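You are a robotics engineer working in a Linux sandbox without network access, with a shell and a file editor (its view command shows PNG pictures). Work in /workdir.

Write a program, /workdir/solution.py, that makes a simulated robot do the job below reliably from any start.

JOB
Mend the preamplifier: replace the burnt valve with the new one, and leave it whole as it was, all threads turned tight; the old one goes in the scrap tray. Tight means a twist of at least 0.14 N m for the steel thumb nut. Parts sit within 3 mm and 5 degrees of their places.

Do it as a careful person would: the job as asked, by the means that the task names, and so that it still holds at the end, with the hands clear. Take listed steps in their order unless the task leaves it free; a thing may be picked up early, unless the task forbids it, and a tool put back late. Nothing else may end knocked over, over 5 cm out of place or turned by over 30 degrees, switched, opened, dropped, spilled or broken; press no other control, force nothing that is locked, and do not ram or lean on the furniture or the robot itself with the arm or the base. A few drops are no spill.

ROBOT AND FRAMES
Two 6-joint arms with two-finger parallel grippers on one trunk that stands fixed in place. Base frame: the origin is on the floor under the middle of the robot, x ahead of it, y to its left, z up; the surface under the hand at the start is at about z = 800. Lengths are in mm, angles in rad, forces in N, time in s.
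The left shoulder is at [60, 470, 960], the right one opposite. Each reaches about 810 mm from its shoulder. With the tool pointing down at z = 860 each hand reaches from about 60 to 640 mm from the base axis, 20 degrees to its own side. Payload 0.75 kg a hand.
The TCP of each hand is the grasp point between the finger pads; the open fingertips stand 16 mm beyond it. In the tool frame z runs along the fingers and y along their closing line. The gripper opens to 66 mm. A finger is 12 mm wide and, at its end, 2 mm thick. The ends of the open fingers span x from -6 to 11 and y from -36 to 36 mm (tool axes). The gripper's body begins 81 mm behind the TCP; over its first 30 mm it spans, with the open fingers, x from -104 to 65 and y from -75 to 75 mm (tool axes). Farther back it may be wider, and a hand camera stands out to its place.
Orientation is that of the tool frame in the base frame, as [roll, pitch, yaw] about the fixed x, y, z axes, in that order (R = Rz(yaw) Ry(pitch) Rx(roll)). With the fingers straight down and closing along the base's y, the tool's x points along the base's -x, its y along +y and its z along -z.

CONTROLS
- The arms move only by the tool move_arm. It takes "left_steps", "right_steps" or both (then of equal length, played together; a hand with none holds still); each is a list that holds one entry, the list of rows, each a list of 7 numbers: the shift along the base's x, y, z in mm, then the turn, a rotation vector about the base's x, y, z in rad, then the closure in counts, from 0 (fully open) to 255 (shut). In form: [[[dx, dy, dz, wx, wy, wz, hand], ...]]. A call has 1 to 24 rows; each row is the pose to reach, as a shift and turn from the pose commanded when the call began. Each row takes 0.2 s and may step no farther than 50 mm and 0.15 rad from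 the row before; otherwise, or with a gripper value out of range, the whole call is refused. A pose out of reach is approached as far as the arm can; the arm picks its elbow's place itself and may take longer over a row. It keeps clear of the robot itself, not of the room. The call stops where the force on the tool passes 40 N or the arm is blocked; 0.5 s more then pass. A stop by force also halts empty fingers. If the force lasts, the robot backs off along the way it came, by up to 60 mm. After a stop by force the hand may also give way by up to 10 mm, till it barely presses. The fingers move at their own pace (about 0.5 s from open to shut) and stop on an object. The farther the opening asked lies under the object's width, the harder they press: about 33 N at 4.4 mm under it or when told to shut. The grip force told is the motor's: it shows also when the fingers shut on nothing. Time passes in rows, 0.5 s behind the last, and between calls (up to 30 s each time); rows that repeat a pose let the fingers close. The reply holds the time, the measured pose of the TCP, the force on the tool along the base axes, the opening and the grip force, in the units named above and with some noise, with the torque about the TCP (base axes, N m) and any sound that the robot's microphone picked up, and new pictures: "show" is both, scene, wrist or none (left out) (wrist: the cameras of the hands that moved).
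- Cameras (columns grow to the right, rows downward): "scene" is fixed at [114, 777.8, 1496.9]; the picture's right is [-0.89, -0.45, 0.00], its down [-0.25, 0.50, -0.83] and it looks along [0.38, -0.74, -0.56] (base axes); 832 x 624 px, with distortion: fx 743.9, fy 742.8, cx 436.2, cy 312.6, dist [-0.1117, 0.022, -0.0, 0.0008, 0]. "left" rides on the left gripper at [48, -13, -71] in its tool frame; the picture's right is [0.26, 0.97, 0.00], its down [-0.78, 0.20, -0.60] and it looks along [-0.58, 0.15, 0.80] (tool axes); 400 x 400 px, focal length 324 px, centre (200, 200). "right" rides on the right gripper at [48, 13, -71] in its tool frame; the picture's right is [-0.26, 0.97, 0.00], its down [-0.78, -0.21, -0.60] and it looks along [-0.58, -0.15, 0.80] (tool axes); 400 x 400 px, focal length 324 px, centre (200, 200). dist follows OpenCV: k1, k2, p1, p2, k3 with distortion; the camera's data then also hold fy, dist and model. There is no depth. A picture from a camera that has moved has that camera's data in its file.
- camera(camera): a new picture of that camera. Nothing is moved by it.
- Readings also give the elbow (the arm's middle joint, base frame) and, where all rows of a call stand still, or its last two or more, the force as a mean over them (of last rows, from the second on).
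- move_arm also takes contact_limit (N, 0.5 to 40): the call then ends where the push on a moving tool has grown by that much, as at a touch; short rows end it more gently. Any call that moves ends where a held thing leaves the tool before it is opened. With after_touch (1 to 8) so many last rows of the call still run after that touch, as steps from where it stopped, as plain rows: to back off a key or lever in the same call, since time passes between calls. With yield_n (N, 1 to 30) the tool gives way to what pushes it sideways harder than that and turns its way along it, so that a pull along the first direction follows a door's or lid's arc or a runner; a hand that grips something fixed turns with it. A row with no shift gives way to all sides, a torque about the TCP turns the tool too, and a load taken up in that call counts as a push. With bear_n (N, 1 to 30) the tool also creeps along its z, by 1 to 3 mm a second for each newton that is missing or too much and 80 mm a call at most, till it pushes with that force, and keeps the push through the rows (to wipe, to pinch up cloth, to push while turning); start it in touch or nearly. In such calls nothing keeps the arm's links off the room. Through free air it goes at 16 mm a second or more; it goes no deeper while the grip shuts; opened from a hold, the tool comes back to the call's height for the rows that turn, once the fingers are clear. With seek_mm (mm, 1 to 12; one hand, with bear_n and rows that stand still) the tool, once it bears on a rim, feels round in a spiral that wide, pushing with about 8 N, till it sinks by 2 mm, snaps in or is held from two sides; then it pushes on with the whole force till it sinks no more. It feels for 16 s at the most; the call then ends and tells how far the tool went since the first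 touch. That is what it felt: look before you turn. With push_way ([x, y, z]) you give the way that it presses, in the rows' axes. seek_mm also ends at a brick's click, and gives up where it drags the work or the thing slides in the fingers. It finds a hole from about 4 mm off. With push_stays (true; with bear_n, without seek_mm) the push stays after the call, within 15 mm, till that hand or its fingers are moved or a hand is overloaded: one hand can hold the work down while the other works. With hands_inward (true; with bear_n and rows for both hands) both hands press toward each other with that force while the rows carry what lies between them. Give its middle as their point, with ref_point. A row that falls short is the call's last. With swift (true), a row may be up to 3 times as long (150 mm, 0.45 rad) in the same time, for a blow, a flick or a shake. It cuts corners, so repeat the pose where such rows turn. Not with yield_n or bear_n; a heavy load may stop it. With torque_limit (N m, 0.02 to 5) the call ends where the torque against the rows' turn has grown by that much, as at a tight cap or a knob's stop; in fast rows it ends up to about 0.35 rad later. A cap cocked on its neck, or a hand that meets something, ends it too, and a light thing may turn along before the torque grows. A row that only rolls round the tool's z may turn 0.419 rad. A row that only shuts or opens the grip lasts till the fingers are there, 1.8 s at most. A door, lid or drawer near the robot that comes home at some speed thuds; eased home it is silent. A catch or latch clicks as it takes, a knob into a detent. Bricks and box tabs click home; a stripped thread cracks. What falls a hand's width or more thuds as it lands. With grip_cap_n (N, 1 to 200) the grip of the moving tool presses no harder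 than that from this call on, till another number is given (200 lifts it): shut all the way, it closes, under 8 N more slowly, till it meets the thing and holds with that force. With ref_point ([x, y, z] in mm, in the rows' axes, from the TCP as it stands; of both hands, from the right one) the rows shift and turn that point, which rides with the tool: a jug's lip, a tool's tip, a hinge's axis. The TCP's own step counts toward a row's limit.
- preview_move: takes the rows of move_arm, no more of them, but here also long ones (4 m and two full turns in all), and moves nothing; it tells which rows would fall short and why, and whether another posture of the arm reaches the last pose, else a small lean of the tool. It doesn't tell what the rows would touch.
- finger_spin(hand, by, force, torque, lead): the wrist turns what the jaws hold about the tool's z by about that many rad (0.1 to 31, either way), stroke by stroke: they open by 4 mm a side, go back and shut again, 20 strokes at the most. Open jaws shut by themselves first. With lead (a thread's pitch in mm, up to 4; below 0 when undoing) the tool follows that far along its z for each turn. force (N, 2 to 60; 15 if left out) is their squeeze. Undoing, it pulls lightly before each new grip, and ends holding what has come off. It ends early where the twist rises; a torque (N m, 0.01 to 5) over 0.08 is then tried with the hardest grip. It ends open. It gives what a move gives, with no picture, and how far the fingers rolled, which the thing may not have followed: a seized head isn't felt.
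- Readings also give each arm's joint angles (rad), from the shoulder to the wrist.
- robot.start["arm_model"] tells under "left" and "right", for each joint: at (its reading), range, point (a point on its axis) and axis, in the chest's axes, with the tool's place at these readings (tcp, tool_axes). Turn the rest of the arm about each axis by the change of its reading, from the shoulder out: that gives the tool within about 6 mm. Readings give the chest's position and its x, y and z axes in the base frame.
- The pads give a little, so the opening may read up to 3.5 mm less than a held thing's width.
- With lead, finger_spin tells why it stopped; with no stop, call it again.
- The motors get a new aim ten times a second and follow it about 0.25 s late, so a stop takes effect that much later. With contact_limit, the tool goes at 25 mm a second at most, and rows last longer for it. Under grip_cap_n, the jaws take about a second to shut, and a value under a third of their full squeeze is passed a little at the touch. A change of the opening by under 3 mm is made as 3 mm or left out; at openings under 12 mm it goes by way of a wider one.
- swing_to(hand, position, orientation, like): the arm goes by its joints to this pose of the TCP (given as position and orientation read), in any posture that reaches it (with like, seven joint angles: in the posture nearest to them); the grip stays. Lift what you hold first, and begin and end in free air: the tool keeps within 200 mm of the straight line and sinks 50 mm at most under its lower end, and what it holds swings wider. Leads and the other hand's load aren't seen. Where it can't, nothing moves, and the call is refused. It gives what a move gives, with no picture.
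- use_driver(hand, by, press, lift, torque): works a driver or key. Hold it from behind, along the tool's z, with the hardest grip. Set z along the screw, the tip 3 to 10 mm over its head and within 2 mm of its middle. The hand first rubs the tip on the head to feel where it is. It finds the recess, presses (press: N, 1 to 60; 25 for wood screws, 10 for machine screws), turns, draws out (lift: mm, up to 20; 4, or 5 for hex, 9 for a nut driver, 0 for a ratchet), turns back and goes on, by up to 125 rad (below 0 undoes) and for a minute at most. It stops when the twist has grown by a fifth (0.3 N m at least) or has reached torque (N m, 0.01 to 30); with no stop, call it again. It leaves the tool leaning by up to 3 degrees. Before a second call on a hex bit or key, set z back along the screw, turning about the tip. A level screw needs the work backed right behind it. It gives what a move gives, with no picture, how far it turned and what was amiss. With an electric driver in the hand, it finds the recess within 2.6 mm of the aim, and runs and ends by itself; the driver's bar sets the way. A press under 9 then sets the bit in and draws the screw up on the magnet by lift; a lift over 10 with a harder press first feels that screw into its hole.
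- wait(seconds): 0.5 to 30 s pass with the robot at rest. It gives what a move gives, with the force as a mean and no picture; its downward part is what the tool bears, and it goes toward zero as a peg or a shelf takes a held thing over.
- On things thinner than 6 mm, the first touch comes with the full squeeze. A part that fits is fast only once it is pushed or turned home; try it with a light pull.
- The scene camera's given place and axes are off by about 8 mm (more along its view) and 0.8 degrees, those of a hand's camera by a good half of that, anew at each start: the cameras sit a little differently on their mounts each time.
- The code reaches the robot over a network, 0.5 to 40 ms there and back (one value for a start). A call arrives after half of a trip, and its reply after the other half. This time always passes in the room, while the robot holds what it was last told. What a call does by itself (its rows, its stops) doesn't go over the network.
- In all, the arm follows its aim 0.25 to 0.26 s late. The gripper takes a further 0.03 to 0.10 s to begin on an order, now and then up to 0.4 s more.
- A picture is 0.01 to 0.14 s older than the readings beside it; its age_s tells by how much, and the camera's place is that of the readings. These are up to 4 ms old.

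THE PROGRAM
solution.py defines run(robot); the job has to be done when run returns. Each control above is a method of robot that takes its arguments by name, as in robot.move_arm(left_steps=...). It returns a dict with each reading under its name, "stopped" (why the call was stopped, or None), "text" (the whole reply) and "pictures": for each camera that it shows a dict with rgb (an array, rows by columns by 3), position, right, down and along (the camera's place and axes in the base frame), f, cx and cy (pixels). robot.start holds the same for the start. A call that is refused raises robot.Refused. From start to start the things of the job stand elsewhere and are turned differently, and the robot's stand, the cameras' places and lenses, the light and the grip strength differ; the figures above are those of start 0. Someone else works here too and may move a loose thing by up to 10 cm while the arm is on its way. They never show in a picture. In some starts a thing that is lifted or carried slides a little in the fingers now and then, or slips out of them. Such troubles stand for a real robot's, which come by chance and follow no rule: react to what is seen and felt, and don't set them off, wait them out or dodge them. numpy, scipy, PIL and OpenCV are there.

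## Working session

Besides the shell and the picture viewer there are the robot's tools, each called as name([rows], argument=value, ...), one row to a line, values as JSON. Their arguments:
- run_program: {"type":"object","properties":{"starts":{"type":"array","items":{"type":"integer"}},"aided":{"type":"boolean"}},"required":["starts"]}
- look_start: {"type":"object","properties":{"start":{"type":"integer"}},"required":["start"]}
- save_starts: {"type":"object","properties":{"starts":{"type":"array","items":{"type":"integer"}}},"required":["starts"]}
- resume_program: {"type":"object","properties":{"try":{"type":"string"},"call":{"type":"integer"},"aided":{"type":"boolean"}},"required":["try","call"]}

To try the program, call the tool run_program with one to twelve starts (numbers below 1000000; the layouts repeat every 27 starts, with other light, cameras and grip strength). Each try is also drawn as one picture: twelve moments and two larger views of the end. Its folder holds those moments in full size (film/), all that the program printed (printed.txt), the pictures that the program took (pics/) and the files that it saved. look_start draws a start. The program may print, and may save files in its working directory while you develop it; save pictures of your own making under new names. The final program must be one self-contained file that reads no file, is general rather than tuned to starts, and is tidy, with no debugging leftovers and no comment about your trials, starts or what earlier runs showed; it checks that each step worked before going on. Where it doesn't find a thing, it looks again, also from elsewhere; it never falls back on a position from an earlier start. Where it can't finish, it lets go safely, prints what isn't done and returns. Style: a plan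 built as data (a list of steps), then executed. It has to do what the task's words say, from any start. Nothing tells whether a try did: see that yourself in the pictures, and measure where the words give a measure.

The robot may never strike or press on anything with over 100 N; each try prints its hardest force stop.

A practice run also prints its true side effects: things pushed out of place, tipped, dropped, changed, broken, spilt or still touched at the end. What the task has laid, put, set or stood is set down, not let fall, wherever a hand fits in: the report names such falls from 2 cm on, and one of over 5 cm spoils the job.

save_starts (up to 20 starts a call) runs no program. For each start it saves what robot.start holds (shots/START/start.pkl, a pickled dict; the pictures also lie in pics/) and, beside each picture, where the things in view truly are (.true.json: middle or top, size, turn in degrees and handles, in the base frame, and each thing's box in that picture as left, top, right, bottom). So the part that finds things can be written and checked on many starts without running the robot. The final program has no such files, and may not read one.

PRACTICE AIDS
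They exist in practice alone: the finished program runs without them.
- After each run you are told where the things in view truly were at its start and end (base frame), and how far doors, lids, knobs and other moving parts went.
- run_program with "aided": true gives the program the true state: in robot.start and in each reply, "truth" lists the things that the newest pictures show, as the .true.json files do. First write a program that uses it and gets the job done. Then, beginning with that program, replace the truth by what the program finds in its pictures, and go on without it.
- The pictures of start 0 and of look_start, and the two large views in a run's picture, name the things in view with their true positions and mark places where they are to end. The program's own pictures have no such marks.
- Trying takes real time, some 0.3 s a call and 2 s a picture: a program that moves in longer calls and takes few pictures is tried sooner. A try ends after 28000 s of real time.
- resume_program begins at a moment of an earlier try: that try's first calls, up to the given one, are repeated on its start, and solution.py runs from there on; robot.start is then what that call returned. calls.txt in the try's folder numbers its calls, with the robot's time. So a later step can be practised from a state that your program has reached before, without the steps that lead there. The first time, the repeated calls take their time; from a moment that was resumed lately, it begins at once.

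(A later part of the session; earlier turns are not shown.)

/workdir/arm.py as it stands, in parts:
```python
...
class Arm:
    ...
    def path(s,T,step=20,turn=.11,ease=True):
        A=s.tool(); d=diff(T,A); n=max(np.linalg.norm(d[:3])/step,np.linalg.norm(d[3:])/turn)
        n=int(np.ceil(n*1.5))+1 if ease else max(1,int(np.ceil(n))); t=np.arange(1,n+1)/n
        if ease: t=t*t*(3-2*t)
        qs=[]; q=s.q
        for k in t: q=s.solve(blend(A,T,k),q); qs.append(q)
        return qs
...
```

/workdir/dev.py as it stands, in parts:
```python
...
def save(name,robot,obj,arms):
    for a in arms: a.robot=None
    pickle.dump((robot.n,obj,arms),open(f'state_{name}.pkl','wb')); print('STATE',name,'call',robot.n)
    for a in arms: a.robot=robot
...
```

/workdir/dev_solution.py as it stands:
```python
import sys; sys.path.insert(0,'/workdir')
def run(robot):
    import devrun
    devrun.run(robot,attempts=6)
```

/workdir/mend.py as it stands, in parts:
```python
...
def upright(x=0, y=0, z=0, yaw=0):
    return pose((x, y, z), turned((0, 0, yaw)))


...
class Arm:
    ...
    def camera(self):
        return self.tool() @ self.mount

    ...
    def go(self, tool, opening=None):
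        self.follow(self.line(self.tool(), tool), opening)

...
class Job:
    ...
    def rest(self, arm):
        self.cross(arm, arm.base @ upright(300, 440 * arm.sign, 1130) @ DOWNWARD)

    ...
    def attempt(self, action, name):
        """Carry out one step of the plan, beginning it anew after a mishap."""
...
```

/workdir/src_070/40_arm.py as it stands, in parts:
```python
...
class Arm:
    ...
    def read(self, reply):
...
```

View /workdir/v/a.png

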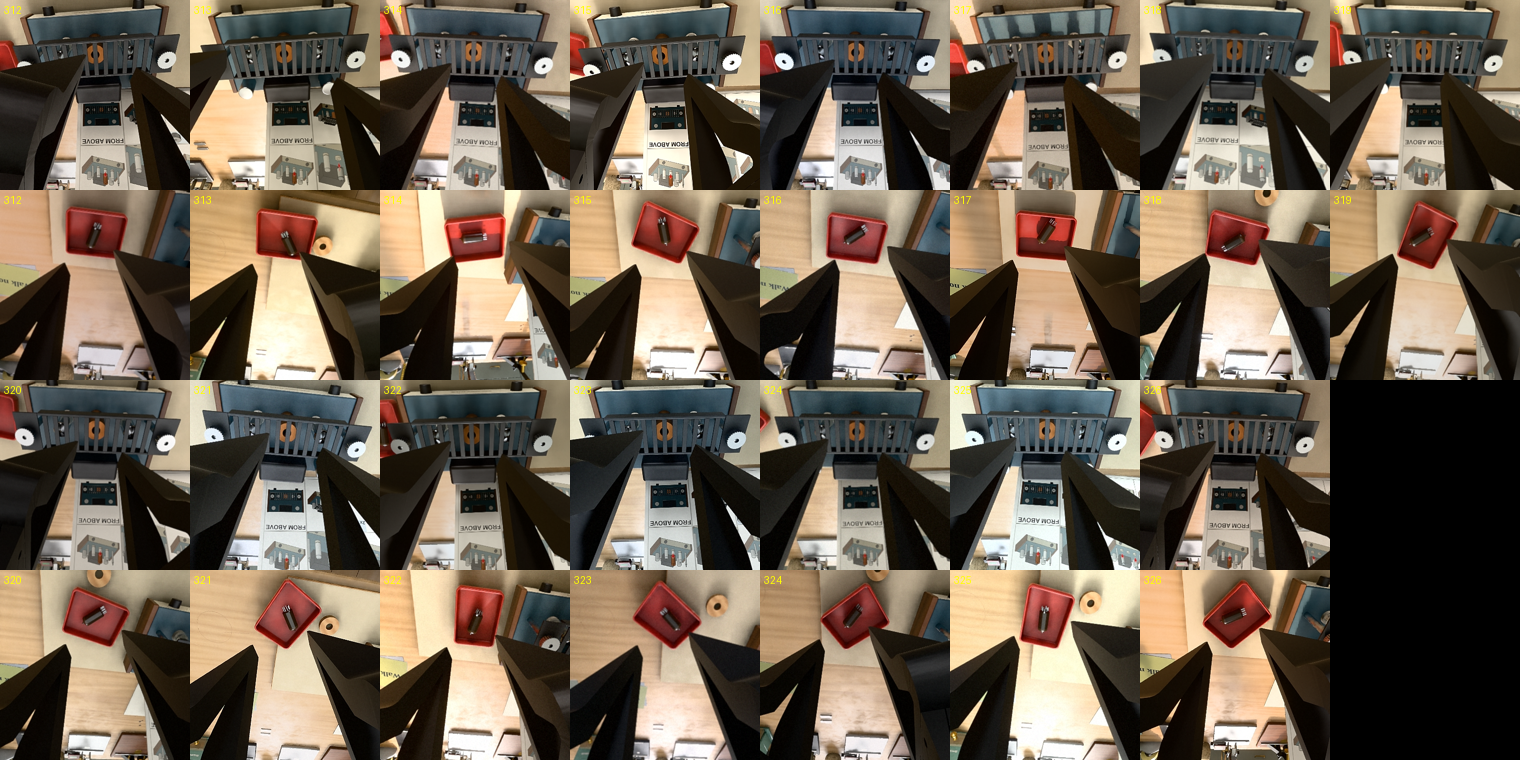

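```bash
cd /workdir; python3 - <<'E'
import glob,os
from PIL import Image, ImageDraw
W=300
sheet=Image.new('RGB',(5*W,3*W))
fs=sorted(glob.glob('runs/083_start313/pics/*_left.png'),key=lambda f:int(os.path.basename(f).split('_')[0]))[-3:]
fs+=[f'runs/083_start318/pics/{n}_left.png' for n in (360,403,405,416,418,594,599,767,772,938,941,943)]
for i,f in enumerate(fs):
    im=Image.open(f).convert('RGB').resize((W,W))
    ImageDraw.Draw(im).text((4,4),f[14:17]+' '+os.path.basename(f),fill=(255,255,0))
    sheet.paste(im,((i%5)*W,(i//5)*W))
sheet.save('v/a.png')
E
grep -n "^CAN\|^VALVE\|^NUT\|^GUARD\|class Kind" -A14 src/20_shapes.py | cut -c1-170 | head -90
```

```text
228:class Kind:
229-    """What the hand has to know of a part; heights count from its foot."""
230-    shape: Shape
231-    fixing: str     # "thread", "plug" or "rest"
232-    height: float
233-    pinch: float    # height at which the pads take it
234-    width: float    # the gripper's reading when it holds the part
235-    opening: float  # the gripper's opening on the way to and from it
236-    draw: float     # how far it has to move straight up to get clear of its seat
237-    mouth: float    # height over its seat at which the close fit begins
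238-    sink: float     # how far it sinks into that under a light push, at the least
239-    porch: tuple    # x and greatest y of the place by way of which it leaves and enters the amplifier
240-    rim: float = 0      # how far aside of its seat it can be set down on the rim
241-    crown: float = 0    # height of the top on which fingertips can press
242-    leans: tuple = (0, 90, 180)     # at which it can come to rest, in degrees
--
246:NUT = Kind(nut_shape(), "thread", 14, 12, 20.2, 31, 11, 11, 3, (0, 150), rim=5, leans=(0, 47, 90, 180))
247:GUARD = Kind(guard_shape(), "rest", 17, 12, 51.2, 66, 13, 12.7, 4, (5, 250), leans=(0,), round=False)
248:CAN = Kind(can_shape(), "plug", 60, 46, 27.1, 44, 55, 7.2, 3, (-75, 0), crown=60)
249-OLD_VALVE = Kind(valve_shape(clear=False), "plug", 53, 34, 19.1, 34, 8, 7.4, 1.3, (-70, 0))
250-NEW_VALVE = Kind(valve_shape(clear=True), "plug", 53, 24, 19.1, 30, 8, 7.4, 1.3, (-70, 0), rim=5, crown=51)
251-
252-
253-@dataclass
254-class Thing:
255-    name: str
256-    shape: Shape
257-    place: np.ndarray
258-    state: str = "loose"        # or "mounted", "placed" (not yet fast), "held", "lost", "fallen", "scrapped"
259-    kind: Kind = None
260-    seat: np.ndarray = None     # where a part belongs
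261-
262-    def points(self, place=np.eye(4)):
```

View /workdir/v/a.png

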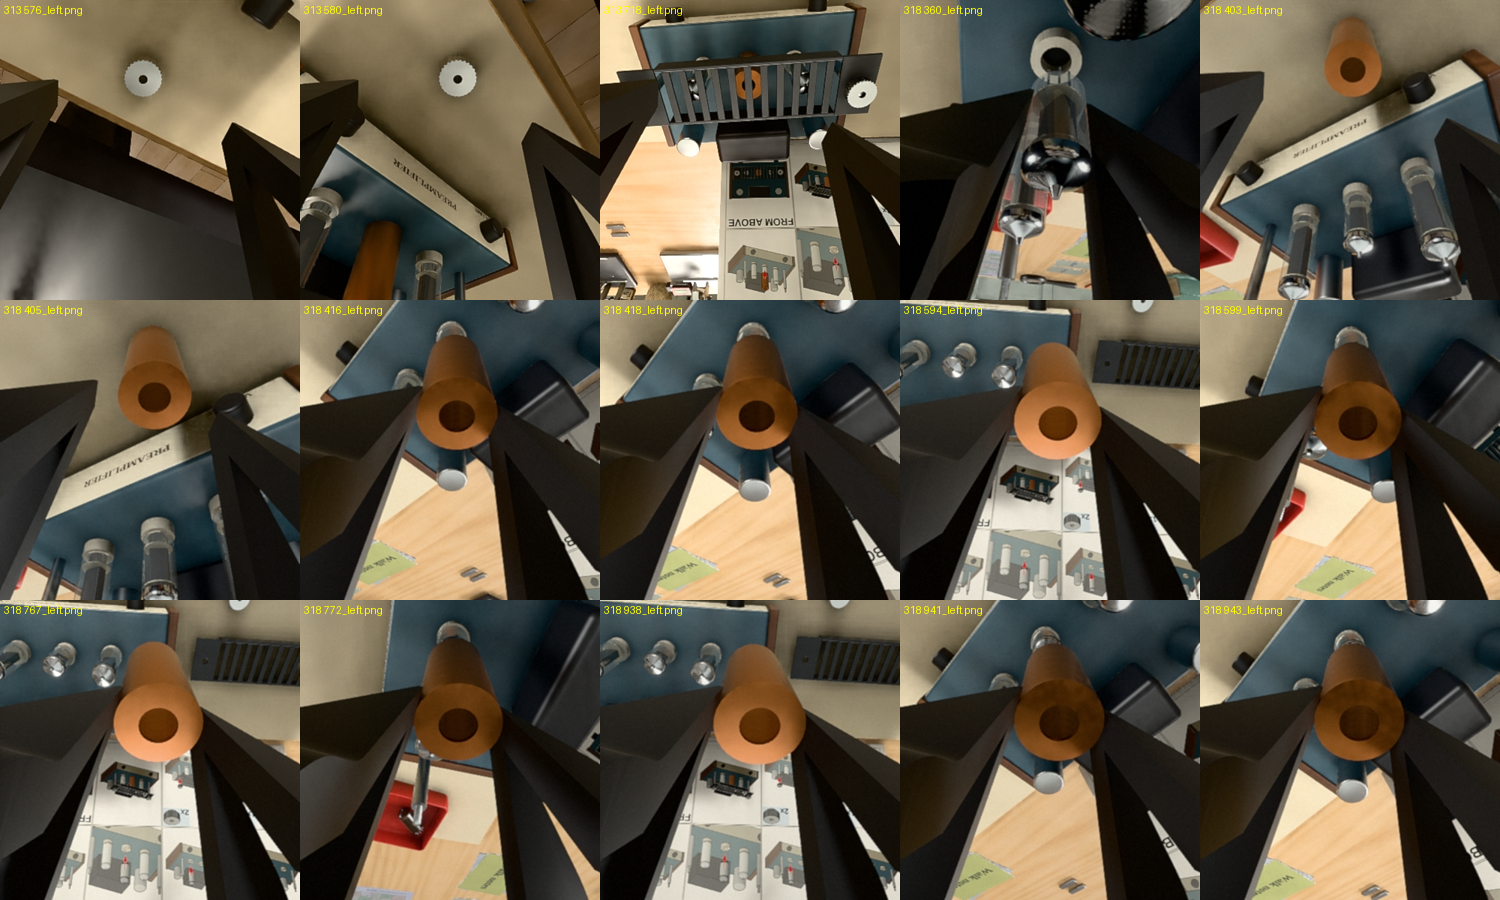

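```bash
cd /workdir; cat > look_test.py <<'E'
"""Dev: look at the end state and print the truth, then measure the nuts."""
import mend as M, undo_test
def run(robot):
    r=undo_test.R(robot); job=M.Job(r)
    job.left.go(job.left.base@M.upright(290,200,1110)@M.DOWNWARD)
    assert job.attempt('find_work','amplifier')
    for arm in job.arms: job.rest(arm)
    T=robot.camera(camera='scene')['truth']; T=T if isinstance(T,list) else T['things']
    for t in T:
        if any(k in t['name'] for k in ('valve','nut','can')): print({k:v for k,v in t.items() if k in('name','centre','yaw','tilt')})
E
cat > solution.py <<'E'
import sys; sys.path.insert(0,'/workdir')
def run(robot):
    import look_test
    look_test.run(robot)
E
```

```text
(no output)
```

resume_program(try="083_start313", call=667, aided=true)

```text
start 313: the program ran to its end; ended at 1120 s after 37 calls; force stops 0; side effects: none; picture: runs/085_start313/film.png
truly, at the start (base frame, mm): valve guard middle [390.0, 65.0, 933.0], turned -90.0 degrees; tall valve middle [390.0, 115.0, 898.0], turned -90.0 degrees; tall valve middle [390.0, 15.0, 898.0], turned -90.0 degrees; new valve middle [310.0, -145.0, 846.0], turned 90.0 degrees; screening can middle [390.0, 65.0, 891.0], turned -90.0 degrees; steel thumb nut middle [390.0, 155.0, 949.0], turned -90.0 degrees; steel thumb nut middle [390.0, -25.0, 949.0], turned -90.0 degrees; scrap tray top [301.0, -225.0, 819.0], turned -88.0 degrees; scrap tray middle [301.0, -225.0, 828.0], turned -88.0 degrees; preamplifier chassis middle [414.0, 65.0, 884.0], turned -90.0 degrees; repair board middle [380.0, 95.0, 813.0], turned -90.0 degrees
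truly, at the end (base frame, mm): valve guard middle [388.0, 68.0, 933.0], turned -88.0 degrees; tall valve middle [387.0, 118.0, 898.0], turned -87.0 degrees; tall valve middle [391.0, 18.0, 898.0], turned -87.0 degrees; new valve middle [389.0, 68.0, 889.0], turned 62.0 degrees; screening can middle [389.0, 68.0, 891.0], turned -88.0 degrees; steel thumb nut middle [385.0, 158.0, 949.0], turned -18.0 degrees; burnt valve middle [316.0, -214.0, 829.0], turned 125.0 degrees; scrap tray top [301.0, -225.0, 819.0], turned -88.0 degrees; scrap tray middle [301.0, -225.0, 828.0], turned -88.0 degrees; map sheet middle [350.0, -630.0, 800.0], its own corners [[455.0, -481.0, 800.0], [245.0, -481.0, 800.0], [245.0, -778.0, 800.0], [455.0, -778.0, 800.0]], 100% lying open; loan card middle [580.0, 500.0, 801.0], turned -180.0 degrees
{'name': 'valve guard', 'centre': [388.0, 68.0, 933.0], 'yaw': -88.0, 'tilt': 0}
{'name': 'tall valve', 'centre': [387.0, 118.0, 898.0], 'yaw': -87.0, 'tilt': 0}
{'name': 'tall valve', 'centre': [391.0, 18.0, 898.0], 'yaw': -87.0, 'tilt': 0}
{'name': 'new valve', 'centre': [389.0, 68.0, 889.0], 'yaw': 62.0, 'tilt': 1}
{'name': 'screening can', 'centre': [389.0, 68.0, 891.0], 'yaw': -88.0, 'tilt': 0}
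{'name': 'steel thumb nut', 'centre': [385.0, 158.0, 949.0], 'yaw': -18.0, 'tilt': 0}
{'name': 'burnt valve', 'centre': [316.0, -214.0, 829.0], 'yaw': 125.0, 'tilt': 90}
```

resume_program(try="083_start318", call=1182, aided=true)

```text
start 318: the program ran to its end; ended at 1634 s after 36 calls; force stops 0; side effects: none; picture: runs/086_start318/film.png
truly, at the start (base frame, mm): valve guard middle [490.0, 165.0, 933.0], turned -90.0 degrees; tall valve middle [490.0, 215.0, 898.0], turned -90.0 degrees; tall valve middle [490.0, 115.0, 898.0], turned -90.0 degrees; new valve middle [410.0, -45.0, 846.0], turned 90.0 degrees; screening can middle [490.0, 165.0, 891.0], turned -90.0 degrees; steel thumb nut middle [490.0, 255.0, 949.0], turned -90.0 degrees; steel thumb nut middle [490.0, 75.0, 949.0], turned -90.0 degrees; scrap tray top [496.0, -86.0, 819.0], turned -97.0 degrees; scrap tray middle [496.0, -86.0, 828.0], turned -97.0 degrees; preamplifier chassis middle [514.0, 165.0, 884.0], turned -90.0 degrees; repair board middle [480.0, 195.0, 813.0], turned -90.0 degrees
truly, at the end (base frame, mm): valve guard middle [494.0, 163.0, 933.0], turned -89.0 degrees; tall valve middle [493.0, 213.0, 898.0], turned -89.0 degrees; tall valve middle [494.0, 113.0, 898.0], turned -89.0 degrees; new valve middle [494.0, 163.0, 890.0], turned 62.0 degrees; screening can middle [494.0, 163.0, 891.0], turned -93.0 degrees; steel thumb nut middle [493.0, 253.0, 949.0], turned -13.0 degrees; burnt valve middle [501.0, -89.0, 829.0], turned 38.0 degrees; scrap tray top [497.0, -86.0, 819.0], turned -97.0 degrees; map sheet middle [450.0, -530.0, 800.0], its own corners [[555.0, -381.0, 800.0], [345.0, -381.0, 800.0], [345.0, -678.0, 800.0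], [555.0, -678.0, 800.0]], 100% lying open; repair board middle [481.0, 195.0, 813.0], turned -90.0 degrees
{'name': 'valve guard', 'centre': [494.0, 163.0, 933.0], 'yaw': -89.0, 'tilt': 0}
{'name': 'tall valve', 'centre': [493.0, 213.0, 898.0], 'yaw': -89.0, 'tilt': 0}
{'name': 'tall valve', 'centre': [494.0, 113.0, 898.0], 'yaw': -89.0, 'tilt': 0}
{'name': 'new valve', 'centre': [494.0, 163.0, 890.0], 'yaw': 62.0, 'tilt': 1}
{'name': 'screening can', 'centre': [494.0, 163.0, 891.0], 'yaw': -93.0, 'tilt': 0}
{'name': 'steel thumb nut', 'centre': [493.0, 253.0, 949.0], 'yaw': -13.0, 'tilt': 0}
{'name': 'burnt valve', 'centre': [501.0, -89.0, 829.0], 'yaw': 38.0, 'tilt': 90}
```

```bash
cd /workdir; cp dev_solution.py solution.py
```

```text
(no output)
```

run_program(starts=[318], aided=true)

```text
start 318: the program ran to its end; ended at 1007 s after 694 calls; force stops 0; side effects: none; picture: runs/087_start318/film.png
truly, at the start (base frame, mm): valve guard middle [490.0, 165.0, 933.0], turned -90.0 degrees; tall valve middle [490.0, 215.0, 898.0], turned -90.0 degrees; tall valve middle [490.0, 115.0, 898.0], turned -90.0 degrees; new valve middle [410.0, -45.0, 846.0], turned 90.0 degrees; screening can middle [490.0, 165.0, 891.0], turned -90.0 degrees; steel thumb nut middle [490.0, 255.0, 949.0], turned -90.0 degrees; steel thumb nut middle [490.0, 75.0, 949.0], turned -90.0 degrees; scrap tray top [496.0, -86.0, 819.0], turned -97.0 degrees; scrap tray middle [496.0, -86.0, 828.0], turned -97.0 degrees; preamplifier chassis middle [514.0, 165.0, 884.0], turned -90.0 degrees; repair board middle [480.0, 195.0, 813.0], turned -90.0 degrees
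truly, at the end (base frame, mm): valve guard middle [493.0, 163.0, 933.0], turned -90.0 degrees; tall valve middle [492.0, 213.0, 898.0], turned -90.0 degrees; tall valve middle [493.0, 113.0, 898.0], turned -90.0 degrees; new valve middle [493.0, 163.0, 889.0], turned 59.0 degrees; screening can middle [493.0, 163.0, 891.0], turned -91.0 degrees; steel thumb nut middle [492.0, 253.0, 949.0], turned -31.0 degrees; steel thumb nut middle [493.0, 73.0, 949.0], turned -50.0 degrees; burnt valve middle [500.0, -89.0, 829.0], turned 42.0 degrees; scrap tray top [496.0, -86.0, 819.0], turned -97.0 degrees; map sheet middle [450.0, -530.0, 800.0], its own corners [[555.0, -381.0, 800.0], [345.0, -381.0, 800.0], [345.0, -678.0, 800.0], [555.0, -678.0, 800.0]], 100% lying open; repair board middle [480.0, 195.0, 813.0], turned -90.0 degrees
DONE
calls 694 time 1006.8 real 1079
```

```bash
cd /workdir; cp mend.py solution.py; d=$(ls -d runs/*_start318 | tail -1); echo $d; grep -n "STEP 6" -A400 $d/trace.txt | grep -v "trim\|pull -9\|land" | sed '/STEP 8/q' | cut -c1-170 | head -120
```

```text
runs/087_start318
151: 311   469 STEP 6 put_on new valve
152- 315   481   thing 0.58 120 [-2.8  1.2  0.   0.   0.  -0. ] mid [ -82.8 -208.8  846.5] lean 0 
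153- 317   483   thing 0.48 125 [ 0.4 -0.2 -0.  -0.   0.   0. ] mid [ -82.4 -209.   846.5] lean 0 
156- 328   496   take new valve left pinch [ -82.5 -209.   843.4] yaw -59 tilt 13 [-9.2 14.3 -2.6] 30.0 [([410.0, -45.0, 846.0], 90.0, 0)]
157- 329   497   shut new valve left pinch [ -83.6 -210.8  843.6] yaw -60 tilt 13 [  9.  -13.9   3.6] 18.9 
158- 330   498   lift new valve left pinch [ -83.7 -209.5  863.6] yaw -59 tilt 13 [ 1.2 -1.9 -6.9] 18.9 
159- 333   505   slide 0.50 [ 0.4  0.   1.7 -0.   1.4  0. ] err (array([-1.1, -1.5,  0.8]), 0)
160- 333   505   sight left 0.82 86 [-0.8  1.1 -0.1  0.   0.  -0. ] at [ -0.2   2.1 933.6]
161- 335   506   slide 0.45 [ 0.1  0.  -0.  -0.  -0.1 -0. ] err (array([ 0.5, -1.4, -1. ]), 1)
162- 335   506   sight left 0.78 58 [ 0.1  0.1 -0.  -0.   0.   0.1] at [  2.1   2.  914.8]
163- 336   508   hover new valve left pinch [  0.6   0.  900.4] yaw -90 tilt 14 [ 2.  -1.5  4.6] 18.9 
167- 339   511   touch 0.5 [ 0.9  0.4  0.5 -0.1 -0.1  0.3] seat [ 5.4 -0.9]
171- 345   518   touch -1.6 [-0.3 -0.9 -1.6 -1.   0.6 -1. ] seat [-0.9  0.3]
172- 345   518   enter new valve left pinch [ -0.6  -0.  890.3] yaw -91 tilt 14 [-0.5  0.1 10.8] 18.9 
173- 346   519   pull -10 [ -0.7   0.  888.8] [-6.5  3.6 10.1] 18.9 lifting -11.4
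174- 347   520   pull -12 [ -0.8   0.  888.5] [-0.6  1.4 14.2] 18.9 lifting -13.8
175- 348   521   pull -14 [ -0.8   0.  887.8] [-6.   2.3 14.8] 18.9 lifting -15.6
176- 349   522    ! heard: snap
177- 349   522   pull -16 [ -0.8  -0.1 884.7] [ 4.9 -3.8 18.1] 18.9 lifting -15.7
178- 352   526   release new valve left pinch [  0.3   1.1 935.7] yaw -91 tilt 13 [ 0.9 -0.8 -6.3] 30.0 
179- 352   526 STEP 7 put_on can
180- 354   531   sight left 0.65 427 [ 0.6 -1.1 -0.5  0.   0.  -0.1] at [-92.8  51.6 933.7]
181- 354   531   thing 0.76 110 [ 0.4 -0.  -0.1 -0.   0.   0. ] mid [-94.5  52.1 845.6] lean 0 
182- 356   532   sight left 0.48 221 [-0.1 -0.  -0.1  0.  -0.  -0. ] at [-92.9  52.7 897.2]
183- 356   532   thing 0.72 110 [ 0.2  0.1 -0.2 -0.   0.   0. ] mid [-94.4  52.2 845.5] lean 0 
186- 360   537   take can left pinch [-94.1  52.5 862.5] yaw -45 tilt 0 [-1.8  2.5  1.2] 44.0 [([398.0, 215.0, 845.0], -75.0, 0)]
187- 361   538   shut can left pinch [-94.4  52.1 862.6] yaw -45 tilt 0 [-4.9  2.5  0.3] 27.0 
188- 362   539   lift can left pinch [-94.7  52.5 929. ] yaw -45 tilt 0 [ 1.4 -0.2 -7.3] 27.0 
189- 365   543   slide 0.49 [ 1.5 -0.1  0.6 -0.1 -1.1  0. ] err (array([-0.2, -1.4,  0.1]), 2)
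190- 365   543   sight left 0.63 90 [ 0.2 -0.   0.1 -0.  -0.   0. ] at [   0.5   -0.9 1001.2]
191- 367   545   slide 0.44 [ 0.1 -0.   0.5 -0.   0.   0. ] err (array([-0.6, -0.5, -0.4]), 2)
192- 367   545   sight left 0.71 102 [-0.1  0.1  0.1 -0.  -0.  -0. ] at [  1.2   0.5 984.1]
194- 370   549   hover can left pinch [ -0.4   0.6 920.8] yaw -60 tilt 1 [ 1.7 -1.9  4.6] 27.0 
199- 379   559   touch -5.5 [-1.1 -0.7 -5.5 -0.4  1.2  0. ] seat [-1.2  0.6]
200- 379   559   enter can left pinch [ -0.7   0.4 908.7] yaw -60 tilt 2 [-10.    7.   11.1] 27.0 
201- 380   560   pull -10 [ -0.6   0.3 908.7] [ 4.4 -2.4 15.8] 27.0 lifting -14.3
202- 381   561   pull -12 [ -0.5   0.2 908.8] [-7.2  4.8 15. ] 27.0 lifting -17.6
203- 382   562   pull -14 [ -0.6   0.1 908.7] [-9.7  6.2 17.6] 27.0 lifting -21.0
204- 383   563   pull -16 [ -0.5   0.1 908.6] [-3.   1.9 20.7] 27.0 lifting -21.8
205- 384   564    ! heard: snap
206- 384   564   pull -18 [ -0.9   0.4 906. ] [-5.7  4.4 20. ] 27.4 lifting -22.1
207- 387   567   release can left pinch [  0.4  -0.7 942.3] yaw -60 tilt 2 [ 1.6 -1.  -6.9] 44.0 
208- 387   567 STEP 8 put_on guard
```

```bash
cd /workdir; python3 - <<'E'
import glob,os
from PIL import Image, ImageDraw
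W=330
key=lambda f:int(os.path.basename(f).split('_')[0])
fs=sorted(glob.glob('runs/085_start313/pics/*.png'),key=key)
print([os.path.basename(f) for f in fs])
fs=[f for f in fs if 'scene' not in f][-8:]
sheet=Image.new('RGB',(4*W,2*W))
for i,f in enumerate(fs):
    im=Image.open(f).convert('RGB').resize((W,W))
    ImageDraw.Draw(im).text((4,4),os.path.basename(f),fill=(255,255,0))
    sheet.paste(im,((i%4)*W,(i//4)*W))
sheet.save('v/a.png')
E
```

```text
['726_left.png', '727_right.png', '731_left.png', '733_left.png', '735_left.png', '737_right.png', '739_right.png', '741_right.png', '743_left.png', '745_left.png', '747_left.png', '750_left.png', '753_right.png', '755_right.png', '758_right.png', '760_right.png', '763_scene.png']
```

View /workdir/v/a.png

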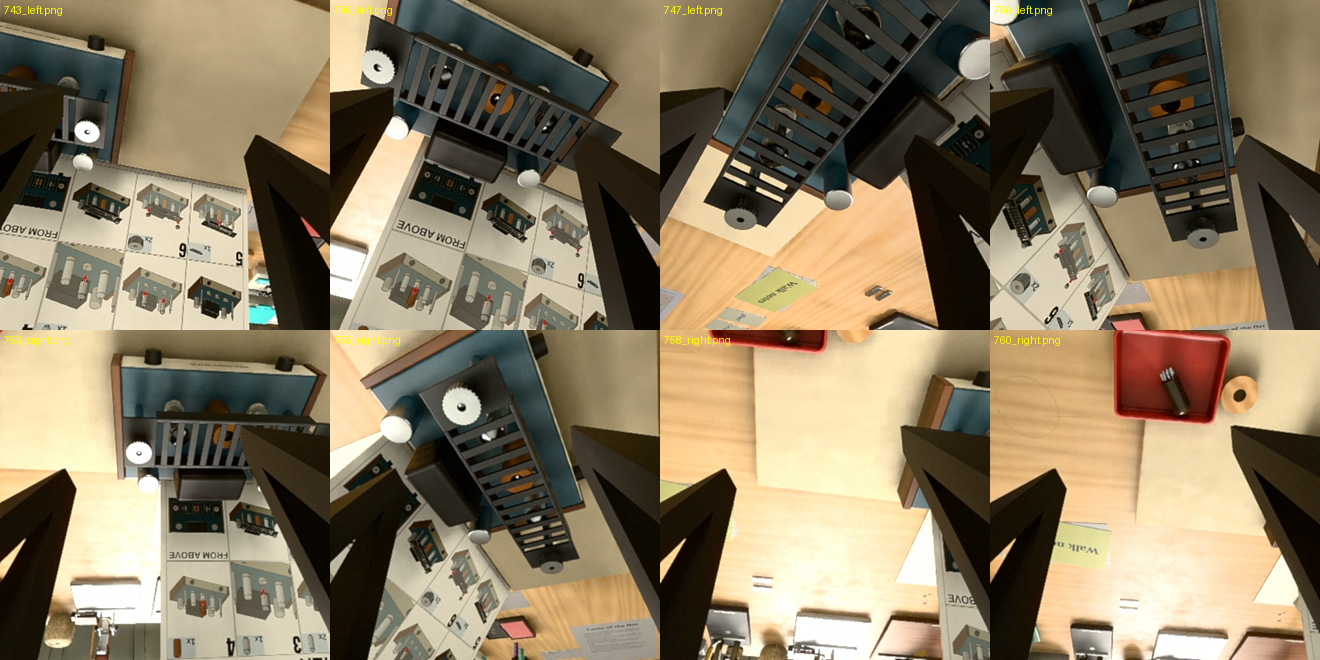

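```bash
cd /workdir; sed -n 373,420p runs/083_start318/calls.txt | awk '{d=$2-p; p=$2; printf "%s:%.1f ", $1,d}'; echo; sed -n 868,925p runs/083_start318/calls.txt | awk '{d=$2-p; p=$2; printf "%s:%.1f ", $1,d}'; echo
cat > solution.py <<'E'
def run(robot):
    s=robot.start
    print({k:s[k] for k in ('left_position','left_orientation','left_contact_force','left_grip_width')})
    seen={}
    for c in ('scene','left'):
        T=robot.camera(camera=c)['truth']; T=T if isinstance(T,list) else T['things']
        for t in T:
            if any(k in t['name'] for k in ('new valve','tall','can')): seen[str((t['name'],t['centre'],t['yaw'],t['tilt']))]=1
    print(*seen,sep='\n')
E
python3 - <<'E'
import json,glob
print(open('/workdir/runs/083_start318/pics/418_left.json').read()[:600])
E
```

```text
373:550.6 374:1.5 375:1.1 376:1.5 377:1.2 378:1.1 379:1.1 380:1.2 381:1.1 382:1.1 383:1.6 384:0.9 385:1.1 386:1.2 387:1.1 388:1.1 389:1.1 390:1.2 391:1.1 392:1.6 393:0.9 394:1.1 395:1.1 396:1.2 397:1.1 398:1.1 399:1.2 400:1.1 401:1.5 402:1.0 403:1.1 404:1.1 405:1.2 406:1.1 407:1.1 408:1.2 409:1.1 410:1.5 411:0.9 412:1.2 413:1.1 414:1.3 415:1.1 416:1.1 417:1.2 418:1.1 419:1.5 420:1.0 
868:1133.9 869:1.1 870:1.2 871:1.1 872:1.5 873:1.0 874:1.1 875:0.9 876:2.0 877:1.8 878:4.1 879:0.1 880:3.6 881:1.8 882:0.0 883:1.5 884:0.0 885:1.5 886:1.2 887:1.1 888:1.5 889:1.2 890:1.1 891:1.5 892:1.0 893:1.1 894:1.1 895:1.2 896:1.1 897:1.5 898:1.0 899:1.1 900:1.1 901:1.6 902:0.9 903:0.9 904:0.9 905:1.0 906:0.9 907:0.9 908:0.9 909:1.4 910:5.4 911:0.0 912:1.4 913:0.0 914:1.2 915:1.2 916:1.1 917:1.1 918:1.2 919:1.1 920:1.1 921:1.0 922:1.4 923:1.4 924:2.3 925:4.8 
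{"position": [457.7, 196.9, 1055.3], "right": [0.6779, 0.7343, -0.0338], "down": [0.5911, -0.5172, 0.6189], "along": [0.4371, -0.4396, -0.7847], "f": 323.5, "cx": 200.0, "cy": 200.0, "age_s": 0.043}
```

resume_program(try="083_start318", call=382, aided=true)

```text
start 318: the program ran to its end; ended at 562 s after 2 calls; force stops 0; side effects: screening can is still touched; picture: runs/088_start318/film.png
truly, at the start (base frame, mm): valve guard middle [490.0, 165.0, 933.0], turned -90.0 degrees; tall valve middle [490.0, 215.0, 898.0], turned -90.0 degrees; tall valve middle [490.0, 115.0, 898.0], turned -90.0 degrees; new valve middle [410.0, -45.0, 846.0], turned 90.0 degrees; screening can middle [490.0, 165.0, 891.0], turned -90.0 degrees; steel thumb nut middle [490.0, 255.0, 949.0], turned -90.0 degrees; steel thumb nut middle [490.0, 75.0, 949.0], turned -90.0 degrees; scrap tray top [496.0, -86.0, 819.0], turned -97.0 degrees; scrap tray middle [496.0, -86.0, 828.0], turned -97.0 degrees; preamplifier chassis middle [514.0, 165.0, 884.0], turned -90.0 degrees; repair board middle [480.0, 195.0, 813.0], turned -90.0 degrees
truly, at the end (base frame, mm): valve guard middle [501.0, 417.0, 823.0], turned -90.0 degrees; tall valve middle [493.0, 214.0, 898.0], turned -90.0 degrees; tall valve middle [493.0, 114.0, 898.0], turned -90.0 degrees; screening can middle [497.0, 163.0, 898.0], turned -93.0 degrees; steel thumb nut middle [433.0, 352.0, 822.0], turned 36.0 degrees; steel thumb nut middle [434.0, 482.0, 822.0], turned 7.0 degrees; preamplifier chassis middle [517.0, 164.0, 884.0], turned -90.0 degrees; repair board middle [480.0, 195.0, 813.0], turned -90.0 degrees; preamplifier leaflet middle [739.0, 286.0, 933.0], turned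 -90.0 degrees; scrap tray middle [496.0, -86.0, 828.0], turned -97.0 degrees; map sheet middle [450.0, -530.0, 800.0], its own corners [[555.0, -381.0, 800.0], [345.0, -381.0, 800.0], [345.0, -678.0, 800.0], [555.0, -678.0, 800.0]], 100% lying open
{'left_position': [499.0, 159.4, 939.5], 'left_orientation': [-3.126, 0.068, 2.15], 'left_contact_force': [1.0, -0.1, 19.5], 'left_grip_width': 27.4}
('tall valve', [493.0, 214.0, 898.0], -90.0, 0)
('tall valve', [493.0, 114.0, 898.0], -90.0, 0)
('new valve', [494.0, 163.0, 889.0], 61.0, 4)
('screening can', [497.0, 163.0, 898.0], -93.0, 5)
```

resume_program(try="083_start318", call=384, aided=true)

```text
start 318: the program ran to its end; ended at 564 s after 2 calls; force stops 0; side effects: screening can is still touched; picture: runs/089_start318/film.png
truly, at the start (base frame, mm): valve guard middle [490.0, 165.0, 933.0], turned -90.0 degrees; tall valve middle [490.0, 215.0, 898.0], turned -90.0 degrees; tall valve middle [490.0, 115.0, 898.0], turned -90.0 degrees; new valve middle [410.0, -45.0, 846.0], turned 90.0 degrees; screening can middle [490.0, 165.0, 891.0], turned -90.0 degrees; steel thumb nut middle [490.0, 255.0, 949.0], turned -90.0 degrees; steel thumb nut middle [490.0, 75.0, 949.0], turned -90.0 degrees; scrap tray top [496.0, -86.0, 819.0], turned -97.0 degrees; scrap tray middle [496.0, -86.0, 828.0], turned -97.0 degrees; preamplifier chassis middle [514.0, 165.0, 884.0], turned -90.0 degrees; repair board middle [480.0, 195.0, 813.0], turned -90.0 degrees
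truly, at the end (base frame, mm): valve guard middle [501.0, 417.0, 823.0], turned -90.0 degrees; tall valve middle [493.0, 214.0, 898.0], turned -90.0 degrees; tall valve middle [493.0, 114.0, 898.0], turned -90.0 degrees; screening can middle [499.0, 163.0, 897.0], turned -92.0 degrees; steel thumb nut middle [433.0, 352.0, 822.0], turned 36.0 degrees; steel thumb nut middle [434.0, 482.0, 822.0], turned 7.0 degrees; preamplifier chassis middle [517.0, 164.0, 884.0], turned -90.0 degrees; repair board middle [480.0, 195.0, 813.0], turned -90.0 degrees; preamplifier leaflet middle [739.0, 286.0, 933.0], turned -90.0 degrees; scrap tray middle [496.0, -86.0, 828.0], turned -97.0 degrees; map sheet middle [450.0, -530.0, 800.0], its own corners [[555.0, -381.0, 800.0], [345.0, -381.0, 800.0], [345.0, -678.0, 800.0], [555.0, -678.0, 800.0]], 100% lying open
{'left_position': [502.8, 158.5, 937.8], 'left_orientation': [-3.126, 0.07, 2.152], 'left_contact_force': [-3.4, 1.7, 9.9], 'left_grip_width': 27.4}
('tall valve', [493.0, 214.0, 898.0], -90.0, 0)
('tall valve', [493.0, 114.0, 898.0], -90.0, 0)
('new valve', [496.0, 163.0, 889.0], 61.0, 8)
('screening can', [499.0, 163.0, 897.0], -92.0, 10)
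```

resume_program(try="083_start318", call=411, aided=true)

```text
start 318: the program ran to its end; ended at 595 s after 2 calls; force stops 0; side effects: screening can is still touched; picture: runs/090_start318/film.png
truly, at the start (base frame, mm): valve guard middle [490.0, 165.0, 933.0], turned -90.0 degrees; tall valve middle [490.0, 215.0, 898.0], turned -90.0 degrees; tall valve middle [490.0, 115.0, 898.0], turned -90.0 degrees; new valve middle [410.0, -45.0, 846.0], turned 90.0 degrees; screening can middle [490.0, 165.0, 891.0], turned -90.0 degrees; steel thumb nut middle [490.0, 255.0, 949.0], turned -90.0 degrees; steel thumb nut middle [490.0, 75.0, 949.0], turned -90.0 degrees; scrap tray top [496.0, -86.0, 819.0], turned -97.0 degrees; scrap tray middle [496.0, -86.0, 828.0], turned -97.0 degrees; preamplifier chassis middle [514.0, 165.0, 884.0], turned -90.0 degrees; repair board middle [480.0, 195.0, 813.0], turned -90.0 degrees
truly, at the end (base frame, mm): valve guard middle [501.0, 417.0, 823.0], turned -90.0 degrees; tall valve middle [493.0, 214.0, 898.0], turned -90.0 degrees; tall valve middle [493.0, 114.0, 898.0], turned -90.0 degrees; new valve middle [494.0, 163.0, 889.0], turned 61.0 degrees; screening can middle [495.0, 162.0, 893.0], turned -92.0 degrees; steel thumb nut middle [433.0, 352.0, 822.0], turned 36.0 degrees; steel thumb nut middle [434.0, 482.0, 822.0], turned 7.0 degrees; preamplifier chassis middle [517.0, 164.0, 884.0], turned -90.0 degrees; repair board middle [480.0, 195.0, 813.0], turned -90.0 degrees; scrap tray middle [496.0, -86.0, 828.0], turned -97.0 degrees; preamplifier leaflet middle [739.0, 286.0, 933.0], turned -90.0 degrees; map sheet middle [450.0, -530.0, 800.0], its own corners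 [[555.0, -381.0, 800.0], [345.0, -381.0, 800.0], [345.0, -678.0, 800.0], [555.0, -678.0, 800.0]], 100% lying open
{'left_position': [496.8, 156.8, 931.6], 'left_orientation': [-3.117, 0.047, 2.147], 'left_contact_force': [3.0, -3.7, 12.6], 'left_grip_width': 27.4}
('tall valve', [493.0, 214.0, 898.0], -90.0, 0)
('tall valve', [493.0, 114.0, 898.0], -90.0, 0)
('new valve', [494.0, 163.0, 889.0], 61.0, 3)
('screening can', [495.0, 162.0, 893.0], -92.0, 6)
```

```bash
cd /workdir; cp solution.py probe_test.py; cp mend.py solution.py
```

```text
(no output)
```

```bash
cd /workdir; grep -n "def fit_slide" -A32 src/30_vision.py; grep -n "def align" -A45 src/30_vision.py; grep -n "^class Outline" -A75 src/30_vision.py;  grep -n "^class View" -A45 src/30_vision.py; grep -n "def can_shape" -A16 src/20_shapes.py; ls runs/087_start318/ov | grep slide
```

```text
292:def fit_slide(view, shape, camera, guess):
293-    """A gripped thing's pose, which may have slid and swung between the pads since the guess."""
294-    eye = inv(guess) @ camera
295-    outline = Outline(view, shape, eye)
296-    if outline.count < 15:
297-        return Fit(guess)
298-    grid = np.array(list(product(np.arange(-4, 4.1, 0.4), np.arange(-9, 7.1, 0.5), np.arange(-10, 10.1, 1.25) * DEG)))
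299-    shifts, swings = np.insert(grid[:, :2], 1, 0, axis=1), turned(grid[:, 2:] * (0, 1, 0))
300-    some = slice(None, None, max(1, outline.count // 100))
301-    met = outline.meets(view.project(eye, np.einsum("kij,nj->nki", swings, outline.points[some]) + shifts), some)
302-    oddness = norm(grid / (3, 4, 4 * DEG), axis=1)
303-    prior = camera_prior(eye, spread(2, 0.25, 3, 0.4 * DEG, 3 * DEG, 0.3 * DEG))
304-    fits = []
305-    for index in [oddness.argmin(), *np.argsort(0.06 * met.max() * oddness - met)[:6]]:
306-        start = inv(pose(shifts[index], swings[index])) @ eye
307-        fit = align(lambda at: [Outline(view, shape, at)], eye, prior, (3, 2, 2, 1.5), start)
308-        fits.append((fit.support - 0.05 * oddness[index], fit))
309-    fit = max(fits, key=lambda scored: scored[0])[1]
310-    return replace(fit, frame=camera @ inv(fit.frame))
311-
312-
313-def blue_patches(view, camera):
314-    """Places that would put the amplifier's blue top plate where the picture is blue."""
315-    xs, ys = np.arange(100, 800, 10.0), np.arange(-500, 600, 10.0)
316-    plane = np.stack(np.broadcast_arrays(xs[:, None], ys, 859.0), -1)
317-    pixels = view.project(camera, plane)
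318-    tone = sample(view.tone, pixels)
319-    blueness = tone[..., 2] - tone[..., 0]
320-    seen = view.shows(pixels)
321-    blue = seen * np.clip((blueness - np.median(blueness[seen]) - 0.22) / 0.15, 0, 1)
322-    footprint, front_strip = np.full((25, 29), -0.7), np.zeros((25, 29))
323-    footprint[8:, 3:-3], front_strip[8:12, 3:-3] = 0.2, 1
324-    score = sum(cv2.filter2D(layer, -1, pattern, borderType=cv2.BORDER_CONSTANT)
143:def align(outlines, guess, prior, reaches, start):
144-    """Move the camera till the outlines that it should see lie on the pictures' edges."""
145-    fit = Fit(start)
146-    for reach in reaches:
147-        seen = [outline for outline in outlines(fit.frame) if outline.count >= 8]
148-        if not seen:
149-            return Fit(guess)
150-        offsets, weights = np.hstack([outline.offsets(reach) for outline in seen])
151-        slope = np.vstack([outline.sensitivity(fit.frame) for outline in seen])
152-        step, astray = np.zeros(6), between(fit.frame, guess)
153-        for _ in range(5):
154-            trust = 0.25 * weights / (1 + ((offsets - slope @ step) / (0.25 * reach)) ** 2) ** 2
155-            information = slope.T @ (trust[:, None] * slope)
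156-            step = solve(information + prior, slope.T @ (trust * offsets) - prior @ astray)
157-        met, normals = weights * (np.abs(offsets - slope @ step) < 1), np.vstack([outline.normals for outline in seen])
158-        least = eigvalsh(normals.T * met @ normals, normals.T @ normals + np.eye(2))[0]
159-        fit = Fit(nudged(fit.frame, step), information, met.mean(), len(met), least)
160-    return fit
161-
162-
163-def fit_camera(view, shape, guess, prior, span):
164-    """The camera's pose in the shape's frame, sought up to `span` pixels from the guess."""
165-    def outlines(camera):
166-        return [Outline(view, shape, camera)]
167-
168-    fits, outline = [Fit(guess)], Outline(view, shape, guess)
169-    for right, down in outline.best_shifts(span)[:1 + span // 20] if outline.count >= 20 else ():
170-        start = nudged(guess, np.r_[0, 0, 0, guess[:3, :3] @ (down, -right, 0) * 0.85 / view.focal])
171-        fits.append(align(outlines, guess, prior, (8, 6, 5, 4, 3, 2, 2) if span > 20 else (5, 4, 3, 2, 2), start))
172-        for _ in range(2 if span > 30 else 0):
173-            start = nudged(start, Outline(view, shape, start).best_nudge(prior))
174-            fits.append(align(outlines, guess, prior, (6, 4, 3, 2, 2), start))
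175-            start = max(fits, key=Fit.merit).frame
176-    return max(fits, key=Fit.merit)
177-
178-
179-def camera_prior(eye, doubt):
180-    """What is known of the camera in a thing's frame, given the covariance of the thing's pose."""
181-    lever = np.eye(6)
182-    lever[:3, 3:] = -np.cross(np.eye(3), eye[:3, 3])
183-    return inv(lever @ doubt @ lever.T)
184-
185-
186-def fit_part(view, part, camera, guess, span, rise=1.5, tilt=0.3 * DEG):
187-    """A part's pose near the guess, whose height and tilt may be off by about that much."""
188-    eye, rotation = inv(guess) @ camera, guess[:3, :3]
53:class Outline:
54-    """The edges of a shape that a camera can see, as they should lie in its picture."""
55-
56-    def __init__(self, view, shape, camera):
57-        edges = shape.edges_from(camera[:3, 3])
58-        depth = moved(inv(camera), edges[:, :3])[:, 2]
59-        pixels = view.project(camera, edges[:, :3])
60-        ways = view.project(camera, edges[:, :3] + edges[:, 3:6]) - pixels
61-        seen = (depth > 10) & view.shows(pixels) & (norm(ways, axis=1) * depth / view.focal > 0.15)
62-        seen[seen] = ~shape.hides(edges[seen, :3], camera[:3, 3])
63-        self.view, self.camera, self.count = view, camera, int(seen.sum())
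64-        self.points, self.pixels, self.changes = edges[seen, :3], pixels[seen], edges[seen, 6:]
65-        self.ways = unit(ways[seen])
66-        self.normals = self.ways[:, ::-1] * (1, -1)
67-
68-    def offsets(self, reach):
69-        """How far across each edge the picture has one, and how clear that one is (0 to 1)."""
70-        steps = np.arange(-reach - 1, reach + 1.01, 0.5)
71-        normals, changes = self.normals[:, None], self.changes[:, None]
72-        pixels = self.pixels[:, None] + steps[:, None] * normals
73-        profile = np.mean([self.view.contrast(pixels + aside * self.ways[:, None], normals, changes)
74-                           for aside in (-1.2, 0, 1.2)], 0) * self.view.shows(pixels, 1)
75-        middle = profile[:, 1:-1]
76-        peaks = (middle >= profile[:, :-2]) & (middle > profile[:, 2:]) & (middle > 0.025)
77-        merit = peaks * np.sqrt(np.minimum(middle, 0.3)) * np.exp(-0.5 * (steps[1:-1] / (0.6 * reach)) ** 2)
78-        rows, best = np.arange(self.count), merit.argmax(1)
79-        before, peak, after = (profile[rows, best + k] for k in range(3))
80-        offsets = steps[best + 1] + 0.25 * (before - after) / np.minimum(before - 2 * peak + after, -1e-9)
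81-        found = merit[rows, best] > 0
82-        return np.where(found, offsets, 0), found * np.minimum(peak / 0.08, 1)
83-
84-    def sensitivity(self, frame):
85-        """How the edges move across themselves when a frame that carries the camera is nudged."""
86-        carried = inv(frame) @ self.camera
87-        return slopes(lambda step: (self.view.project(nudged(frame, step) @ carried, self.points)
88-                                    * self.normals).sum(1), 6)
89-
90-    def meets(self, pixels, some=slice(None)):
91-        """How well the edges meet the picture's in each of several layouts (edges, layouts, 2)."""
92-        met = self.view.contrast(pixels, self.normals[some, None], self.changes[some, None])
93-        return np.mean(np.minimum(met, 0.1) * self.view.shows(pixels, 1), 0)
94-
95-    def best_shifts(self, span):
96-        """Shifts of the whole outline in the picture, those that meet most edges first."""
97-        steps = np.arange(-span, span + 1, 2.0)
98-        shifts = np.stack(np.meshgrid(steps, steps), -1).reshape(-1, 2)
99-        some = slice(None, None, max(1, self.count // 300))
100-        score = self.meets(self.pixels[some, None] + shifts, some).reshape(len(steps), -1).astype(np.float32)
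101-        return shifts[summits(cv2.GaussianBlur(score, (0, 0), 0.7), 3)]
102-
103-    def best_nudge(self, prior, span=40, size=3000):
104-        """The nudge of the camera that meets most edges, found by sampling ever more closely."""
105-        if self.count < 20:
106-            return np.zeros(6)
107-        some = slice(None, None, max(1, self.count // 300))
108-        normals, changes = self.normals[some, None], self.changes[some, None]
109-        slope = self.sensitivity(self.camera)[some]
110-        pixels = self.pixels[some, None] + np.arange(-span, span + 1.0)[:, None] * normals
111-        met = np.minimum(self.view.contrast(pixels, normals, changes), 0.1) * self.view.shows(pixels, 1)
112-        met *= 1 + changes.any(-1)
113-        cloud = RANDOM.multivariate_normal(np.zeros(6), inv(prior + slope.T @ slope / len(slope) / 12 ** 2), size)
114-        for blur in np.geomspace(5, 1, 7):
115-            soft = gaussian_filter1d(maximum_filter1d(met, int(blur) | 1), 0.7 * blur)
116-            soft -= soft.mean(1, keepdims=True)
117-            soft[:, [0, -1]] = 0
118-            columns = np.clip(np.rint(slope @ cloud.T) + span, 0, 2 * span).astype(int)
119-            best = cloud[np.argsort(-np.take_along_axis(soft, columns, 1).sum(0))[:size // 15]]
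120-            a, b, c = best[RANDOM.integers(len(best), size=(3, size))]
121-            cloud = np.vstack([best, a + 0.35 * (b - c)])
122-        return best[0]
123-
124-
125-def summits(score, size):
126-    """Flat indices of the local maxima of a map, the highest first."""
127-    index = np.flatnonzero(score == cv2.dilate(score, np.ones((size, size))))
128-    return index[np.argsort(-score.ravel()[index])]
12:class View:
13-    """A picture, its colour gradients and a mask of what the hand hides in it."""
14-
15-    def __init__(self, picture):
16-        rgb = np.asarray(picture["rgb"], np.float32)
17-        self.size = np.array(rgb.shape[1::-1])
18-        self.focal, self.centre = picture["f"], np.array([picture["cx"], picture["cy"]])
19-        u, _, vt = np.linalg.svd(np.array([picture[axis] for axis in ("right", "down", "along")]).T)
20-        self.told = pose(picture["position"], u @ vt)
21-        self.tone = np.log(cv2.GaussianBlur(rgb, (0, 0), 0.9) + 25)
22-        self.gradients = [cv2.Sobel(self.tone, cv2.CV_32F, *way, scale=1 / 8) for way in ((1, 0), (0, 1))]
23-        self.hidden = np.zeros(rgb.shape[:2], np.uint8)
24-
25-    def project(self, camera, points):
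26-        local = moved(inv(camera), points)
27-        return local[..., :2] / np.maximum(local[..., 2:], 1) * self.focal + self.centre
28-
29-    def on_plane(self, camera, pixels, z):
30-        """Where the rays through these pixels meet the level plane at height z."""
31-        rays = np.c_[(pixels - self.centre) / self.focal, np.ones(len(pixels))] @ camera[:3, :3].T
32-        return camera[:3, 3] + rays * ((z - camera[2, 3]) / np.minimum(rays[:, 2:], -0.05))
33-
34-    def hide(self, camera, points, margin=5):
35-        outline = cv2.convexHull(np.clip(self.project(camera, points), -3000, 3000).astype(np.int32))
36-        cv2.fillConvexPoly(self.hidden, outline, 1)
37-        cv2.polylines(self.hidden, [outline], True, 1, 2 * margin)
38-
39-    def shows(self, pixels, border=3):
40-        inside = ((pixels > border) & (pixels < self.size - border)).all(-1)
41-        index = np.clip(pixels, 0, self.size - 1).astype(int)
42-        return inside & (self.hidden[index[..., 1], index[..., 0]] == 0)
43-
44-    def contrast(self, pixels, normals, changes):
45-        """How clearly an edge with that normal and change of colour runs through each pixel."""
46-        gx, gy = (sample(gradient, pixels) for gradient in self.gradients)
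47-        nx, ny = normals[..., :1], normals[..., 1:]
48-        across, along = gx * nx + gy * ny, gy * nx - gx * ny
49-        strength = np.where(changes.any(-1), (across * changes).sum(-1), norm(across, axis=-1))
50-        return np.maximum(strength - 0.7 * norm(along, axis=-1), 0)
51-
52-
53-class Outline:
54-    """The edges of a shape that a camera can see, as they should lie in its picture."""
55-
56-    def __init__(self, view, shape, camera):
57-        edges = shape.edges_from(camera[:3, 3])
165:def can_shape():
166-    shape = Shape()
167-    shape.cylinder(0, 0, 14.2, 0, 60, 16)
168-    shape.ring(0, 0, 60, 14.2)
169-    shape.ring(0, 0, 60, 5.9, 20)
170-    shape.ring(0, 0, 0, 14.2)
171-    shape.ring(0, 0, 0, 12.15, 30)
172-    return shape
173-
174-
175-def valve_shape(clear):
176-    shape = Shape()
177-    for angle in np.arange(10) * np.pi / 5:         # pins
178-        shape.line(*(moved(upright(yaw=angle), (5.9, 0, z)) for z in (1, 7)), 3)
179-    shape.cylinder(0, 0, 10, 8.4, 9.2)              # foot of the glass
180-    shape.ring(0, 0, 8.9, 10.25, 24)
181-    shape.dome(0, 0, 43.2, 10.1, 6.2)
0110.slide
0110_slide.jpg
0202.slide
0202_slide.jpg
0223.slide
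0223_slide.jpg
0243.slide
0243_slide.jpg
0271.slide
0271_slide.jpg
0301.slide
0301_slide.jpg
0333.slide
0333_slide.jpg
0335.slide
0335_slide.jpg
0365.slide
0365_slide.jpg
0367.slide
0367_slide.jpg
0401.slide
0401_slide.jpg
0403.slide
0403_slide.jpg
0435.slide
0435_slide.jpg
0437.slide
0437_slide.jpg
0535.slide
0535_slide.jpg
0537.slide
0537_slide.jpg
```

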